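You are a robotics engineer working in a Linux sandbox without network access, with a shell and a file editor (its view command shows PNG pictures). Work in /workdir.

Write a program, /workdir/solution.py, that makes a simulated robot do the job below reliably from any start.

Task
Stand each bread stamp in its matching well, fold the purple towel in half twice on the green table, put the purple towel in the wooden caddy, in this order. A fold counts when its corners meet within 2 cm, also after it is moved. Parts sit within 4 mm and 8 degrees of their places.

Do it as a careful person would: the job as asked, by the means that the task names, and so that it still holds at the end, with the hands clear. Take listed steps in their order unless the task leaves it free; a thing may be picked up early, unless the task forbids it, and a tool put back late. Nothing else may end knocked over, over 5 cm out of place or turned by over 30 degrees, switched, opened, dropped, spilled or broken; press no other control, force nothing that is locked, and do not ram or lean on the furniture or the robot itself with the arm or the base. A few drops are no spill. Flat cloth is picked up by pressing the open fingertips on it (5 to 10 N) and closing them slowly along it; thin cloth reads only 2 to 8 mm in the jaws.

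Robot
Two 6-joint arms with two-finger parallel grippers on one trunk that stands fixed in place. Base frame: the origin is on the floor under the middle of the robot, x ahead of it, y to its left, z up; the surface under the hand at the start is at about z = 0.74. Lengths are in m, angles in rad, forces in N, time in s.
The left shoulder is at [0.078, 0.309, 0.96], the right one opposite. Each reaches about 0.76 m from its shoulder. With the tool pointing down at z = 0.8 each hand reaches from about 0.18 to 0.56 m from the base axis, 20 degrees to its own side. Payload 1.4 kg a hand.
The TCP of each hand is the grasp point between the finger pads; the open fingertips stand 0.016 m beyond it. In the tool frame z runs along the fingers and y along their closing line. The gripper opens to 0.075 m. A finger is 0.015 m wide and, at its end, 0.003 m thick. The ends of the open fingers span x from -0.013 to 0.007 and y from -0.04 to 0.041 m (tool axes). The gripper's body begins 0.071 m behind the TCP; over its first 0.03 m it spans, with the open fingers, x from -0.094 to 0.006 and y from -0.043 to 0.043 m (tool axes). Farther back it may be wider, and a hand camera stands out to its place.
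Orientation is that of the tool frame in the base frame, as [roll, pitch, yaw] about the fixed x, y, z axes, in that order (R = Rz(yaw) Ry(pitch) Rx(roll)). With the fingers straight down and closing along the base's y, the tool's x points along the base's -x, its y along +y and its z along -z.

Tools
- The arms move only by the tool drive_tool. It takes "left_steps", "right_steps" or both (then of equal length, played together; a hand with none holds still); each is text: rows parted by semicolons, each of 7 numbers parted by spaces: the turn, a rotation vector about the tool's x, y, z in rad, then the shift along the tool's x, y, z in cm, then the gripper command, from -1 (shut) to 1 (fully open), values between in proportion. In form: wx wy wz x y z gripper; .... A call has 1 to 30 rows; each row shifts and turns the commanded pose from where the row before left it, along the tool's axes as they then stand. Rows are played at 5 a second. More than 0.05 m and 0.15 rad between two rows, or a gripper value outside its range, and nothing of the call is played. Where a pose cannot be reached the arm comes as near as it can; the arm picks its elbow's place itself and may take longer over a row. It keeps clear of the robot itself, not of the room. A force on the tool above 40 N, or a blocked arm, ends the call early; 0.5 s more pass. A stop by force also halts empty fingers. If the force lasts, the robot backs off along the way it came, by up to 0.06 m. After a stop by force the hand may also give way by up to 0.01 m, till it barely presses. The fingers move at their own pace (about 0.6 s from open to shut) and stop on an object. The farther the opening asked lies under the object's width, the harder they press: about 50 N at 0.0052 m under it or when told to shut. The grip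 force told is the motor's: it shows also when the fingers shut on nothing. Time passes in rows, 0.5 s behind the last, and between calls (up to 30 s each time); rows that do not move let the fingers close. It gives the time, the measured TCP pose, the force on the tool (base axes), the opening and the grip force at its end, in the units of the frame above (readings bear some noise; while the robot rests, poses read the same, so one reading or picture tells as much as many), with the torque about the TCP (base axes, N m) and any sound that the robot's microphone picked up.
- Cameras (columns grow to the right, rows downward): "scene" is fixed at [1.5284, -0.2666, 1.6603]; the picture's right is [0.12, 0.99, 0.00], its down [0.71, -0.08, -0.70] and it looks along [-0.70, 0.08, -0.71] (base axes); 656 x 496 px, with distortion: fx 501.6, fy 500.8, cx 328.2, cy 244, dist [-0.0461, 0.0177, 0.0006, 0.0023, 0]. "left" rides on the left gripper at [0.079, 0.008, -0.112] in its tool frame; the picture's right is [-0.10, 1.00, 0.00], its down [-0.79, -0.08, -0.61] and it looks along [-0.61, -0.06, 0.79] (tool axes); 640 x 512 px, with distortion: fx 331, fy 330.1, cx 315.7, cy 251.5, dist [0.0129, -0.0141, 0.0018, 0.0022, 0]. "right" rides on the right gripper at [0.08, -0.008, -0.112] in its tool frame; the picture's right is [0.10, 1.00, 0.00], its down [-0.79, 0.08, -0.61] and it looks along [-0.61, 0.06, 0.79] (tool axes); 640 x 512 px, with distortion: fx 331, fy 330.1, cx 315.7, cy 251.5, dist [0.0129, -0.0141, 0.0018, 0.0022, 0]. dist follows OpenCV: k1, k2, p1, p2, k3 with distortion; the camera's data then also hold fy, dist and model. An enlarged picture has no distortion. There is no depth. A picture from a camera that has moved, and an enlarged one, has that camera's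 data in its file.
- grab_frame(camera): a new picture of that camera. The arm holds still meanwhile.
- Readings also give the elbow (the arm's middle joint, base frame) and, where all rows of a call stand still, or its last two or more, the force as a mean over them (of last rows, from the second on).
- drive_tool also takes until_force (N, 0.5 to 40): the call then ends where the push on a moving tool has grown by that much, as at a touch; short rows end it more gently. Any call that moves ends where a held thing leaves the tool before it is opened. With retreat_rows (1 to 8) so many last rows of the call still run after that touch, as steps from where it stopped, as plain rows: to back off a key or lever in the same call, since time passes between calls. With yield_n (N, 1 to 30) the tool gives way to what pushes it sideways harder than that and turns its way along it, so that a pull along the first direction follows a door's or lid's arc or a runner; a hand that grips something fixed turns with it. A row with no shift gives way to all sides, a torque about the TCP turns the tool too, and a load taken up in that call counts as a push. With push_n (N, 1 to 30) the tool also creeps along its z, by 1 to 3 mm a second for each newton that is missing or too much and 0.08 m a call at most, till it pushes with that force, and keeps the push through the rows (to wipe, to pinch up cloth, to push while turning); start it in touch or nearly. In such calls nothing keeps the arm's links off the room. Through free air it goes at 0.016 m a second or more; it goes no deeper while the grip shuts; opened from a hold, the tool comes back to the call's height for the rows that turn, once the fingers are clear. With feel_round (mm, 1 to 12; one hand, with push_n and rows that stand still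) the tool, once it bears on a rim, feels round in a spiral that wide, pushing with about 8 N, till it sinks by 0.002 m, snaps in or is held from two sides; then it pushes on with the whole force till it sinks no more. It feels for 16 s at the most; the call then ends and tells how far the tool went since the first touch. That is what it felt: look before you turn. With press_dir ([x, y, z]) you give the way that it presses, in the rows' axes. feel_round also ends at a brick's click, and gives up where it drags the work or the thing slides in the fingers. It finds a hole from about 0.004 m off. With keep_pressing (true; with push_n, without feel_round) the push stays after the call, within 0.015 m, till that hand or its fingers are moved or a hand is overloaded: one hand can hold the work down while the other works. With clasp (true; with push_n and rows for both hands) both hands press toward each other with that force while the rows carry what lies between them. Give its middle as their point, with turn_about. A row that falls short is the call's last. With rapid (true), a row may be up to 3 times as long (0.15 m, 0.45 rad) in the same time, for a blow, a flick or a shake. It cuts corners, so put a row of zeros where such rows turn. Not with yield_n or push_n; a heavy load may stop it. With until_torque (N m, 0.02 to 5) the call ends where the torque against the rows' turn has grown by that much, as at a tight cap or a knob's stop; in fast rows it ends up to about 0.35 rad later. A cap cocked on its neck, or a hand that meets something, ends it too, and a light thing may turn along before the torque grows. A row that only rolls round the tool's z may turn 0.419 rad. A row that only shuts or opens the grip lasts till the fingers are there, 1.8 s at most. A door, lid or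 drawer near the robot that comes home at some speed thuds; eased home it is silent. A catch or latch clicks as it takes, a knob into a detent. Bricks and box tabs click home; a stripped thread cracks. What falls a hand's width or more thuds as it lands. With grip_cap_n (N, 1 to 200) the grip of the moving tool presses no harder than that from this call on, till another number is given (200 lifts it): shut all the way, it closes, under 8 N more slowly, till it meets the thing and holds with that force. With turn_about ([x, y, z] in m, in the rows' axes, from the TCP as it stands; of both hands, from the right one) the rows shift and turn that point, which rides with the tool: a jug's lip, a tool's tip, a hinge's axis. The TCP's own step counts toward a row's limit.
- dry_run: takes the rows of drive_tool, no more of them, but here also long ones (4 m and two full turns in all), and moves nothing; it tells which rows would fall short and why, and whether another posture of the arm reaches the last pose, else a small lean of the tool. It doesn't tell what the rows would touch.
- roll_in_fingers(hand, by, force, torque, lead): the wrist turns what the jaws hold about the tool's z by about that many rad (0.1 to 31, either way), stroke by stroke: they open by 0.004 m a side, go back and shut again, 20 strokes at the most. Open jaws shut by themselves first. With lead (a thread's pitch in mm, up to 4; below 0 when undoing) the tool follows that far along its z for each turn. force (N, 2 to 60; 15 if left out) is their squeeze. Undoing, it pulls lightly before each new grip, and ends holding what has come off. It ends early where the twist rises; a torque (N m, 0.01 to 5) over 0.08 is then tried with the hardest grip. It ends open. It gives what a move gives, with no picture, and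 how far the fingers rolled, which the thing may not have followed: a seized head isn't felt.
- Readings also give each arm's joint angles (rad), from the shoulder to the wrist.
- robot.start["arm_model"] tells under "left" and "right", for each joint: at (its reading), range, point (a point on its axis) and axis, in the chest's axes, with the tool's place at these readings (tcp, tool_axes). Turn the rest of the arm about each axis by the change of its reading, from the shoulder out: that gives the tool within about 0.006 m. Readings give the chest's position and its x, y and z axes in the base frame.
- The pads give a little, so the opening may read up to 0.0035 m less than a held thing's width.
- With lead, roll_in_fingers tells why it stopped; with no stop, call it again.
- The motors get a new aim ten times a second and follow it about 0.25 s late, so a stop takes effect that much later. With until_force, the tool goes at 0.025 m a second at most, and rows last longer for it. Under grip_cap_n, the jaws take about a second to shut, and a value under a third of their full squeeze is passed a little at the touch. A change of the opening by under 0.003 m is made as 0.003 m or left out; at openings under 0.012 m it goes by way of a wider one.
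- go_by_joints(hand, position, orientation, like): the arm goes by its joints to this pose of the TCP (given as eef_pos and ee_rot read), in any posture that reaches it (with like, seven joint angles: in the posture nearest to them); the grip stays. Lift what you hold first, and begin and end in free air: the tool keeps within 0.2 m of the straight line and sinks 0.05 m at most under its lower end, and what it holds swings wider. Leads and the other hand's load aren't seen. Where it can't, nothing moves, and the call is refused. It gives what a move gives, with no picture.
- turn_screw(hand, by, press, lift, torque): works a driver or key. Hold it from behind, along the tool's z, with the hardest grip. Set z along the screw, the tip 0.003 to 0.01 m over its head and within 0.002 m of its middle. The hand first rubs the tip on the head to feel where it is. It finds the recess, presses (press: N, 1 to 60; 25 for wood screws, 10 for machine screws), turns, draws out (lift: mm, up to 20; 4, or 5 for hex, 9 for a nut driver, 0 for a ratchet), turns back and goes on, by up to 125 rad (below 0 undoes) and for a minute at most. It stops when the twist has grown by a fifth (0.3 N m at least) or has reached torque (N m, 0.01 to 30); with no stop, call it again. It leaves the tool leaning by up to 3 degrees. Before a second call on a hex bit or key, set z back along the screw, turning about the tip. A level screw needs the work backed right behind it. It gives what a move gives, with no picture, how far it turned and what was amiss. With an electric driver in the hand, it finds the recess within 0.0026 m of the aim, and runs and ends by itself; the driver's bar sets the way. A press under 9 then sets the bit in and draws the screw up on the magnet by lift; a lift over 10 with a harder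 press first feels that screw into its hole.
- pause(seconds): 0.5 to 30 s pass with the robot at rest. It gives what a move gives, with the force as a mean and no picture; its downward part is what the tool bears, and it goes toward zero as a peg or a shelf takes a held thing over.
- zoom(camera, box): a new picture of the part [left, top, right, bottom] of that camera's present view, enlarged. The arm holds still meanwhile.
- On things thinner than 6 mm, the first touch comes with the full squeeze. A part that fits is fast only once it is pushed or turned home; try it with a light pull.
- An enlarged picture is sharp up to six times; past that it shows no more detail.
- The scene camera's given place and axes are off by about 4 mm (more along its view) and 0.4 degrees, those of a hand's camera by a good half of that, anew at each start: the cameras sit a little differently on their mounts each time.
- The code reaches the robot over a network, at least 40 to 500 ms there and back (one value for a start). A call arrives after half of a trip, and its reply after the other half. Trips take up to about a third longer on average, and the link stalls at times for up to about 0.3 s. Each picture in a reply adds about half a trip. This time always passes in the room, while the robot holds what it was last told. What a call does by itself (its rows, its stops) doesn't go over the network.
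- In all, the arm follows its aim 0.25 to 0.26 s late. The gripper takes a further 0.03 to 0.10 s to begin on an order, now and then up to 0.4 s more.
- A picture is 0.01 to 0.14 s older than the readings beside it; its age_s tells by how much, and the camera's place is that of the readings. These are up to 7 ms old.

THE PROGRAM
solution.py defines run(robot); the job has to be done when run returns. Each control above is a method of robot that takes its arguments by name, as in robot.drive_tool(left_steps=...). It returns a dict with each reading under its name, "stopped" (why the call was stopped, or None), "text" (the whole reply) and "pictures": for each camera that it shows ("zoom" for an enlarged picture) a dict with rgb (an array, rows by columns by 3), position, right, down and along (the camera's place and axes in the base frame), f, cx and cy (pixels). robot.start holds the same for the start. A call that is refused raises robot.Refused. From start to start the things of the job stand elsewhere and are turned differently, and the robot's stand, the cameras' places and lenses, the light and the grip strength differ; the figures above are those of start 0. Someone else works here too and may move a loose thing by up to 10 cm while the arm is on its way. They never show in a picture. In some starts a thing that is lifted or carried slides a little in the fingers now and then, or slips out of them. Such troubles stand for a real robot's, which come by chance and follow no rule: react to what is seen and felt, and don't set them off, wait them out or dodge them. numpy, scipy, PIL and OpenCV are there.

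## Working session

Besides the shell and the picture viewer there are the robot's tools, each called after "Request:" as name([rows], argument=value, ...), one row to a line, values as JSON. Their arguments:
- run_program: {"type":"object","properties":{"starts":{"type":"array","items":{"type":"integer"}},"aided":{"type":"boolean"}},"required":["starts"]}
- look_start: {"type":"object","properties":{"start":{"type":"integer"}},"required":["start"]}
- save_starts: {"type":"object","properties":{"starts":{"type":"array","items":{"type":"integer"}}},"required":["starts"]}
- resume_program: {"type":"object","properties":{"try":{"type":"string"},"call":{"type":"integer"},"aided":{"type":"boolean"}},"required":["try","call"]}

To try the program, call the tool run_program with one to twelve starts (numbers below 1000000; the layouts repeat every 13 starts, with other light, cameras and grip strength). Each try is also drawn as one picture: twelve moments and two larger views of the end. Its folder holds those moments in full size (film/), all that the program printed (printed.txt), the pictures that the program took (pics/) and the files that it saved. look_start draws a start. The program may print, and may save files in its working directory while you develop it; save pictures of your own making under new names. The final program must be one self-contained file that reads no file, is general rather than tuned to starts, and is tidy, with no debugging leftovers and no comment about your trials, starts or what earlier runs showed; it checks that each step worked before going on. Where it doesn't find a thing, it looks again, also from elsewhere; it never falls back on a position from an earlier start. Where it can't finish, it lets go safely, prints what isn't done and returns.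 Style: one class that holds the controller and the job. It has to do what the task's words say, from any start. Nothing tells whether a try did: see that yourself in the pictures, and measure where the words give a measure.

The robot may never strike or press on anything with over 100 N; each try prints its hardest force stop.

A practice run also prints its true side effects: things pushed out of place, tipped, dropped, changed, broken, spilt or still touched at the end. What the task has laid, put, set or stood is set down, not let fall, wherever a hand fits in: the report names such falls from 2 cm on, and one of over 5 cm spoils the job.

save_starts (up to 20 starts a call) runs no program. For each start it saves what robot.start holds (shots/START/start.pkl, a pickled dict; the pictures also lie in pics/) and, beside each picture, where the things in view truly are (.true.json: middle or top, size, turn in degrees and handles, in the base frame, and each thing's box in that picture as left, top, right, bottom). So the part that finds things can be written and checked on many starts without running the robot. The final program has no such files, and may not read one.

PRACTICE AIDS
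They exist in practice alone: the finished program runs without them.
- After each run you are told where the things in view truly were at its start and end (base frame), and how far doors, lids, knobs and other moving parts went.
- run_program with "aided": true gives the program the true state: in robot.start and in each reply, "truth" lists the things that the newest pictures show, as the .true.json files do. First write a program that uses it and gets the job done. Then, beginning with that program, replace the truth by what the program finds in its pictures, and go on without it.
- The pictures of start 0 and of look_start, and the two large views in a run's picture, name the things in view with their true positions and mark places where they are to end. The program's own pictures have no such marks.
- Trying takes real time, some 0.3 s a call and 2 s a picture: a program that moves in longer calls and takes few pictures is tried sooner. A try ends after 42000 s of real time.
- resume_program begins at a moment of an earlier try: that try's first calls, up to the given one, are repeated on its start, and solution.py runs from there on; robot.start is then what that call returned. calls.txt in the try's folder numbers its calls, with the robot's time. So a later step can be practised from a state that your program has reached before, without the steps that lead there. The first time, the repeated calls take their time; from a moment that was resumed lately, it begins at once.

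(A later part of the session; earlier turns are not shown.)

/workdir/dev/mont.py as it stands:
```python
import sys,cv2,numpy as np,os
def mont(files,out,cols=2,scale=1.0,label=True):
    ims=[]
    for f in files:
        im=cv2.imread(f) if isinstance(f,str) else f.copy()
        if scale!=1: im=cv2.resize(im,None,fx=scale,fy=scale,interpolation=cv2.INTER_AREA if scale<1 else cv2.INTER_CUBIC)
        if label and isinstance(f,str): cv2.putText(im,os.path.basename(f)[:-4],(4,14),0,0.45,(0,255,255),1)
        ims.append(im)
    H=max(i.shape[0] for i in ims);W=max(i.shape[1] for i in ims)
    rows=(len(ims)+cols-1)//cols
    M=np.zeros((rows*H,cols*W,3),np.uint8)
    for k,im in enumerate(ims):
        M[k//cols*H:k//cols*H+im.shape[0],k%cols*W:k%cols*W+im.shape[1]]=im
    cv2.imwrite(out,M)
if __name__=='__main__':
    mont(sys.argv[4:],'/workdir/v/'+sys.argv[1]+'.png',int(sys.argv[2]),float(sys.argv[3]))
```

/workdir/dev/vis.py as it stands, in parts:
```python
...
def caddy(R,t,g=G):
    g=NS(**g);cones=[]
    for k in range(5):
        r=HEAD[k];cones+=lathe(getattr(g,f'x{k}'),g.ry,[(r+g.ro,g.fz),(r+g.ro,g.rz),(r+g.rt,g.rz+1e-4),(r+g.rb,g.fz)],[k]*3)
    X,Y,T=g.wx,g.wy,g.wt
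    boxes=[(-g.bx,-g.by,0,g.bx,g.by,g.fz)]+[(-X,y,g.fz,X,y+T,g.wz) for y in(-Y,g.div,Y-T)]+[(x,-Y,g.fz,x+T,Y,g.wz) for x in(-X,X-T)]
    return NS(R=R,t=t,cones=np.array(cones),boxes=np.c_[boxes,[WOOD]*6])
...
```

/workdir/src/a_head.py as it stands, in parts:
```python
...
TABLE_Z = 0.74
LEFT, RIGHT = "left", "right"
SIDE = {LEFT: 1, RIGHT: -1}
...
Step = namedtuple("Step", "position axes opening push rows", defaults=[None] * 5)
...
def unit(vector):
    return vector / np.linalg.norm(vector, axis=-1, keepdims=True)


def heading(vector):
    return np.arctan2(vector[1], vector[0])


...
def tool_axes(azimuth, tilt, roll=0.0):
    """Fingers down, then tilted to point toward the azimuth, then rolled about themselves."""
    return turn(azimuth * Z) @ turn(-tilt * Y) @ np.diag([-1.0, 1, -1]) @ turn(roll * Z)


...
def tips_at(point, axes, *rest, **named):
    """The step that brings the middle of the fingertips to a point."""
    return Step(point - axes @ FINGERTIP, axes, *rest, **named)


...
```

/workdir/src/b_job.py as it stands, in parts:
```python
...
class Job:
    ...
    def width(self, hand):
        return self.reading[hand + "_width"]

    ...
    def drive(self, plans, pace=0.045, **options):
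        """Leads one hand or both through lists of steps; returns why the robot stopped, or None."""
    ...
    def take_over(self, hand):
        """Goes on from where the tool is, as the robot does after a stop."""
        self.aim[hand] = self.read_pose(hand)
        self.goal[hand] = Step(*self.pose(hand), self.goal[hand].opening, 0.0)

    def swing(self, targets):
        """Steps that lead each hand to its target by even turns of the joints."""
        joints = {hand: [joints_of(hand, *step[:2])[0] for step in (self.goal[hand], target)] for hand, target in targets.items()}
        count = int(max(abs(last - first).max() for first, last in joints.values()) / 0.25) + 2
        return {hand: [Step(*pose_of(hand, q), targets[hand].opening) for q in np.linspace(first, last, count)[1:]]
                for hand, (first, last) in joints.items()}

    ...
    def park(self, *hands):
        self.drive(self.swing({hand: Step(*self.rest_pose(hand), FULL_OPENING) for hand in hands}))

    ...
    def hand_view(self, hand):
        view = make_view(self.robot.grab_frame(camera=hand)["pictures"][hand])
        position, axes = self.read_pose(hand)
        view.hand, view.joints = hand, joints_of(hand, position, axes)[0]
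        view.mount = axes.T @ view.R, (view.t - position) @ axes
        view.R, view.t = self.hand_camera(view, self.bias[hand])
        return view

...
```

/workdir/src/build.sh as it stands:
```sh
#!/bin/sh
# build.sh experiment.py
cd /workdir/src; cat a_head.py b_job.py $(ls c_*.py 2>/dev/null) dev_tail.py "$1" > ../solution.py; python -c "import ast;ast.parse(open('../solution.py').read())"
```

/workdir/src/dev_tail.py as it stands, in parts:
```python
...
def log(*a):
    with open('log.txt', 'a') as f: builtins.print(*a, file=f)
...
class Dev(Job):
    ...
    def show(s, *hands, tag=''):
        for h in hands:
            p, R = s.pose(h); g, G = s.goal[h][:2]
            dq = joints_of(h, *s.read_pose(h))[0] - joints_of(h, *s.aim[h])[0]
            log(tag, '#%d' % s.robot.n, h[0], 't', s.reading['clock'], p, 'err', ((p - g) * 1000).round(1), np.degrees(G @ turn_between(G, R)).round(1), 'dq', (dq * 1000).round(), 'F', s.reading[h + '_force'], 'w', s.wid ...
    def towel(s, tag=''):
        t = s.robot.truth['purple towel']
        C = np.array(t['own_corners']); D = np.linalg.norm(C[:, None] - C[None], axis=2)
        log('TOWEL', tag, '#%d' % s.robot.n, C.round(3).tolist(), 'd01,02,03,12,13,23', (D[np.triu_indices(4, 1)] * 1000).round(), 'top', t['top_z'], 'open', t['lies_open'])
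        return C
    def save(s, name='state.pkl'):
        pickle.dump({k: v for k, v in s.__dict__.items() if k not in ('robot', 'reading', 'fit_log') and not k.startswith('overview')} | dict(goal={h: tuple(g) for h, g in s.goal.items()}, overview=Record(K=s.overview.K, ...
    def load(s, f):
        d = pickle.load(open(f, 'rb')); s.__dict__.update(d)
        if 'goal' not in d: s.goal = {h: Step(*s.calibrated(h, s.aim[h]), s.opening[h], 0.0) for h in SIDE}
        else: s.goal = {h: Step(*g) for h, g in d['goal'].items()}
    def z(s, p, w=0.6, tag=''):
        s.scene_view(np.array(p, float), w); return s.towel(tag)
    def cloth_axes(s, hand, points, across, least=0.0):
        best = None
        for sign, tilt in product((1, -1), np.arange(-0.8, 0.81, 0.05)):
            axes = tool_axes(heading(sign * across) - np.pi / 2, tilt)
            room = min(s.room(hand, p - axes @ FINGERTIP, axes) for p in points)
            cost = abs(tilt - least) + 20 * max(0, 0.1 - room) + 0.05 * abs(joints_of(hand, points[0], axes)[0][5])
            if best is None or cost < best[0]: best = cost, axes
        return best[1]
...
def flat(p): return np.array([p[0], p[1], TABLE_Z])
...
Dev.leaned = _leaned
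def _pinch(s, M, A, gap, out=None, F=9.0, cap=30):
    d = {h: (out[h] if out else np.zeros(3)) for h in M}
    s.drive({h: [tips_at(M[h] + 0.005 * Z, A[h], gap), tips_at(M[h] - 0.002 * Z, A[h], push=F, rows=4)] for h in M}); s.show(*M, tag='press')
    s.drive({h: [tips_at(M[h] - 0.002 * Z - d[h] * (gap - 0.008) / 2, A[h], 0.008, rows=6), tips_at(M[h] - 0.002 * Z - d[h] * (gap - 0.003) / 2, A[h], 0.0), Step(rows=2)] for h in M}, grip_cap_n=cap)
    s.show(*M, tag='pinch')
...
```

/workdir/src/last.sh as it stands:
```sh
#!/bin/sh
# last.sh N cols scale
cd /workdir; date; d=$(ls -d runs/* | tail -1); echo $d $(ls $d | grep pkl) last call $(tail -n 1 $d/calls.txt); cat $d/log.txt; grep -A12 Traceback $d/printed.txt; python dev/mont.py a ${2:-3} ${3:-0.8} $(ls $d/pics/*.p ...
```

View /workdir/v/a.png

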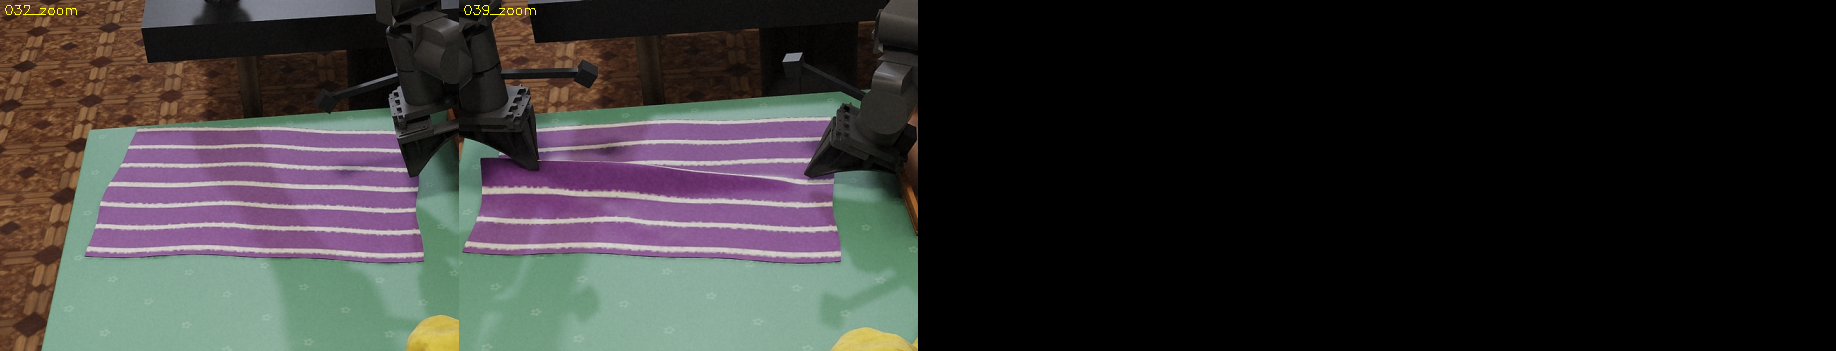

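```bash
cd /workdir/src; python - <<'EOF'
s=open('dev_tail.py').read()
s=s[:s.index("def _pinch")]
s+='''def _pinch(s, M, A, gap, out=None, F=8.0):
    d = {h: (out[h] if out else np.zeros(3)) for h in M}
    s.drive({h: [tips_at(M[h] + 0.005 * Z, A[h], gap), tips_at(M[h] - 0.002 * Z, A[h], push=F, rows=3)] for h in M}); s.show(*M, tag='press')
    s.drive({h: [tips_at(M[h] - 0.002 * Z - d[h] * (gap - 0.012) / 2, A[h], 0.012, rows=6), tips_at(M[h] - 0.002 * Z - d[h] * (gap - 0.003) / 2, A[h], 0.0), Step(rows=2)] for h in M})
    s.show(*M, tag='pinch')
    for _ in range(3):
        weak = [h for h in M if s.reading[h + '_grip_force'] < 12]
        if not weak: break
        s.drive({h: [Step(opening=0.008), Step(opening=0.0), Step(rows=2)] for h in weak}); s.show(*weak, tag='again')
Dev.pinch = _pinch
def _corners(s, p, w, tag): return [flat(c) for c in s.z(p, w, tag) + s.off]
Dev.corners = _corners
EOF_MARK = 0
'''
open('dev_tail.py','w').write(s)
EOF
cat > e7.py <<'EOF'
def run(robot):
    j = Dev(robot); j.load('/workdir/runs/008_start4/018_state.pkl'); t0 = time.time()
    j.take_over(RIGHT)
    j.off = j.caddy.t - flat(j.robot.truth['wooden caddy']['centre'])
    FL, NL, NR, FR = [flat(c) for c in j.towel('start') + j.off]
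    c = (FL + NL + NR + FR) / 4; yaw = heading(FL - NL + FR - NR)
    goal = np.array([0.31 + 0.1585, j.caddy.t[1] - 0.18 - 0.23, TABLE_Z])
    A0, A1 = tool_axes(yaw, 0.05), tool_axes(0, 0.05)
    j.drive(j.swing({RIGHT: tips_at(c + 0.03 * Z, A0, 0.075)}))
    j.drive({RIGHT: [tips_at(c + 0.004 * Z, A0), tips_at(c - 0.002 * Z, A0, push=6, rows=2), tips_at(goal - 0.002 * Z, A1, rows=5), Step(rows=1), Step(push=0), tips_at(goal + 0.04 * Z, A1)]})
    FL, NL, NR, FR = j.corners([0.45, -0.22, 0.74], 0.65, 'aligned')
    ex, ey = unit(FL - NL + FR - NR), unit(NL - NR + FL - FR); gap = 0.045; s = 0.039
    M = {LEFT: NL - 0.045 * ey + (s - gap / 2) * ex, RIGHT: NR + 0.045 * ey + (s - gap / 2) * ex}
    yaw = heading(ex); base = {LEFT: tool_axes(yaw - np.pi / 2, 0), RIGHT: tool_axes(yaw - np.pi / 2, 0)}
    A = {h: j.cloth_axes(h, [M[h] + 0.03 * Z, M[h] - 0.01 * Z], ex) for h in SIDE}; log([A[h][:, ::2].T for h in SIDE])
    base = {h: tool_axes(heading(np.cross(A[h][:, 1], Z)), 0) for h in SIDE}
    j.drive(j.swing({h: tips_at(M[h] + 0.03 * Z, A[h], gap) for h in SIDE}))
    for h in SIDE: j.hand_view(h)
    j.M, j.A = M, A; j.save()
    j.pinch(M, A, gap, {h: -ex for h in SIDE})
    for h in SIDE: j.hand_view(h)
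    def go(P, **kw):
        log(j.drive({h: [tips_at(p, j.leaned(h, p, base[h]), push=0) for p in P[h]] for h in SIDE}, **kw)); j.show(*SIDE)
    H = {h: M[h] + gap / 2 * ex for h in SIDE}; zt = 0.118
    go({h: [H[h] + 0.01 * Z, H[h] + 0.06 * Z - 0.02 * ex, H[h] + zt * Z - 0.05 * ex] for h in SIDE}, pace=0.02)
    if min(j.width(h) for h in SIDE) < 0.001: j.z([0.5, -0.22, 0.76], 0.6, 'miss'); return
    FL, NL, NR, FR = j.corners([0.4, -0.22, 0.78], 0.6, 'up'); j.base = base; j.save()
    ey = unit(FL - FR); ex = np.cross(ey, Z); E = {LEFT: FL - 0.045 * ey, RIGHT: FR + 0.045 * ey}
    go({h: [E[h] - 0.165 * ex + zt * Z] for h in SIDE}, pace=0.02); j.corners([0.4, -0.22, 0.78], 0.6, 'vertical')
    go({h: [E[h] - 0.10 * ex + 0.075 * Z, E[h] - 0.05 * ex + 0.025 * Z] for h in SIDE}, pace=0.018); j.corners([0.4, -0.22, 0.76], 0.6, 'down'); j.save()
    G = dict(j.goal)
    j.drive({h: [Step(opening=0.03, rows=2), Step(G[h][0] + 0.05 * Z, rows=3)] for h in SIDE}); j.park(*SIDE)
    j.z([0.42, -0.22, 0.74], 0.55, 'folded'); j.save(); log('real', time.time() - t0)
EOF
./build.sh e7.py
```

```text
(no output)
```

Request:
resume_program(try="009_start4", call=23, aided=true)

```text
start 4: the program ran to its end; ended at 74 s after 20 calls; force stops 0; side effects: none; picture: runs/016_start4/film.png
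truly, at the start (base frame, m): wooden caddy middle [0.47, 0.19, 0.755], turned 90.0 degrees; smallest bread stamp middle [0.479, 0.393, 0.796], turned 92.0 degrees; small bread stamp middle [0.612, 0.427, 0.796], turned 101.0 degrees; medium bread stamp middle [0.342, 0.416, 0.796], turned -164.0 degrees; large bread stamp middle [0.418, 0.391, 0.796], turned 92.0 degrees; largest bread stamp middle [0.546, 0.395, 0.796], turned 92.0 degrees; purple towel middle [0.457, -0.304, 0.741], its own corners [[0.643, -0.087, 0.741], [0.329, -0.055, 0.742], [0.278, -0.513, 0.741], [0.593, -0.546, 0.74]], 100% lying open; green table top [0.67, 0.07, 0.74], turned 90.0 degrees; wooden caddy top [0.47, 0.154, 0.748], turned 90.0 degrees; stamp board middle [0.482, 0.393, 0.745], turned 92.0 degrees
truly, at the end (base frame, m): wooden caddy middle [0.47, 0.19, 0.755], turned 90.0 degrees; smallest bread stamp middle [0.479, 0.393, 0.796], turned 92.0 degrees; small bread stamp middle [0.612, 0.427, 0.796], turned 101.0 degrees; medium bread stamp middle [0.342, 0.416, 0.796], turned -164.0 degrees; large bread stamp middle [0.418, 0.391, 0.796], turned 92.0 degrees; largest bread stamp middle [0.546, 0.395, 0.796], turned 92.0 degrees; purple towel middle [0.455, -0.245, 0.744], its own corners [[0.569, -0.026, 0.741], [0.498, -0.028, 0.747], [0.428, -0.465, 0.744], [0.49, -0.48, 0.741]], 48% lying open; green table top [0.67, 0.07, 0.74], turned 90.0 degrees; wooden caddy top [0.47, 0.154, 0.748], turned 90.0 degrees; stamp board middle [0.482, 0.393, 0.745], turned 92.0 degrees
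truly, parts that move: noodle machine crank turns from 0 (shut) to 360 (open) degrees: -0 at the start, -0 to -0 on the way, -0 at the end
```

```bash
cd /workdir/src; ./last.sh 9 3 0.8
```

```text
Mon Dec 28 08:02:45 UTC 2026
runs/016_start4 006_state.pkl 013_state.pkl 017_state.pkl 020_state.pkl last call 43 73.4 s zoom
TOWEL start #0 [[0.667, -0.042, 0.741], [0.354, 0.006, 0.742], [0.281, -0.449, 0.741], [0.594, -0.497, 0.741]] d01,02,03,12,13,23 [317. 561. 461. 461. 557. 317.] top 0.742 open 1.0
TOWEL aligned #3 [[0.661, -0.038, 0.741], [0.349, 0.012, 0.742], [0.287, -0.443, 0.741], [0.602, -0.473, 0.741]] d01,02,03,12,13,23 [316. 551. 439. 459. 547. 316.] top 0.757 open 1.0
[array([[ 0.1266,  0.992 , -0.    ],
       [-0.    , -0.    , -1.    ]]), array([[ 0.1266,  0.992 , -0.    ],
       [-0.    , -0.    , -1.    ]])]
press #7 l t 54.2 [ 0.3667 -0.0343  0.7579] err [ 0.9 -0.1  3.9] [-0.1  0.5  0.4] dq [ -5. -43. -37.  43.  15.   2.] F [-3.1, 3.8, 9.5] w 0.0454 0.0
press #7 r t 54.2 [ 0.3135 -0.3984  0.7533] err [-2.5  1.7 -0.7] [-0.3  1.2  0.3] dq [ 10. -22. -17.  28. -15.   5.] F [-2.6, -0.5, 5.6] w 0.0449 0.1
pinch #8 l t 56.6 [ 0.3748 -0.0353  0.7581] err [-11.8   1.6   4.1] [0.8 1.9 0.2] dq [ 10. -56. -14.  59.   7.  14.] F [-3.6, 0.1, 10.2] w 0.0028 10.4
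pinch #8 r t 56.6 [ 0.325  -0.3977  0.7535] err [-11.8   5.1  -0.5] [0.7 3.  0.5] dq [  5. -24. -14.  60. -17.  -4.] F [-2.3, -0.2, 5.7] w 0.0025 11.8
again #9 l t 58.7 [ 0.3761 -0.0359  0.7582] err [-10.5   1.    4.2] [ 0.8  1.8 -0. ] dq [ 10. -53. -21.  60.   8.   9.] F [-2.9, 1.4, 10.4] w 0.0023 43.5
again #9 r t 58.7 [ 0.3232 -0.3962  0.7547] err [-13.5   6.6   0.7] [1.1 3.3 0.5] dq [  4. -27. -13.  71. -21.  -4.] F [-0.9, -0.4, 0.8] w 0.002 56.9
None
 #12 l t 61.9 [ 0.3409 -0.0324  0.8689] err [ 2.4 -1.6 -5.1] [-0.5  0.2  0.1] dq [ -5.  10.   1. -16.  -9.  -4.] F [5.7, -7.8, 0.2] w 0.0023 43.6
 #12 r t 61.9 [ 0.2922 -0.3944  0.8741] err [3.5 2.2 0.1] [-0.   0.2  0. ] dq [ 15.   9. -10.   3.   2.  15.] F [0.8, 0.4, -0.8] w 0.002 57.6
TOWEL up #13 [[0.572, -0.027, 0.741], [0.325, -0.003, 0.836], [0.272, -0.436, 0.851], [0.49, -0.48, 0.741]] d01,02,03,12,13,23 [266. 519. 460. 436. 514. 248.] top 0.876 open 0.76
None
 #14 l t 63.6 [ 0.4073 -0.0422  0.8756] err [-0.1 -1.4  1.7] [-0.4  0.  -0.1] dq [ 0. -2. -4.  1. -5. -1.] F [-4.6, 5.2, -1.6] w 0.0023 42.8
 #14 r t 63.6 [ 0.3448 -0.404   0.8764] err [2.7 2.  2.4] [-0.2 -0.4  0.2] dq [10. -6. -4.  1.  0.  6.] F [-3.8, 0.6, -1.1] w 0.002 56.9
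TOWEL vertical #15 [[0.569, -0.026, 0.741], [0.392, -0.018, 0.84], [0.323, -0.446, 0.854], [0.491, -0.48, 0.741]] d01,02,03,12,13,23 [203. 500. 461. 434. 483. 205.] top 0.879 open 0.57
None
 #16 l t 66.3 [ 0.5159 -0.06    0.7806] err [-1.1 -1.5  1.2] [-0.1  0.3 -0.2] dq [  2.   3. -12.  12.  -5.  -1.] F [-8.7, 7.2, 0.5] w 0.0023 43.2
 #16 r t 66.3 [ 0.4552 -0.4243  0.7854] err [-0.2  2.1  4.4] [0.3 0.1 0.3] dq [ 3. -8. -5. 16. -4. -3.] F [-4.9, 2.4, 0.6] w 0.002 56.9
TOWEL down #17 [[0.569, -0.026, 0.741], [0.502, -0.041, 0.746], [0.432, -0.463, 0.764], [0.49, -0.48, 0.741]] d01,02,03,12,13,23 [ 69. 459. 461. 428. 439.  65.] top 0.788 open 0.48
TOWEL folded #20 [[0.569, -0.026, 0.741], [0.498, -0.028, 0.747], [0.428, -0.465, 0.744], [0.49, -0.48, 0.741]] d01,02,03,12,13,23 [ 71. 461. 461. 443. 452.  64.] top 0.762 open 0.48
real 226.6273546218872
```

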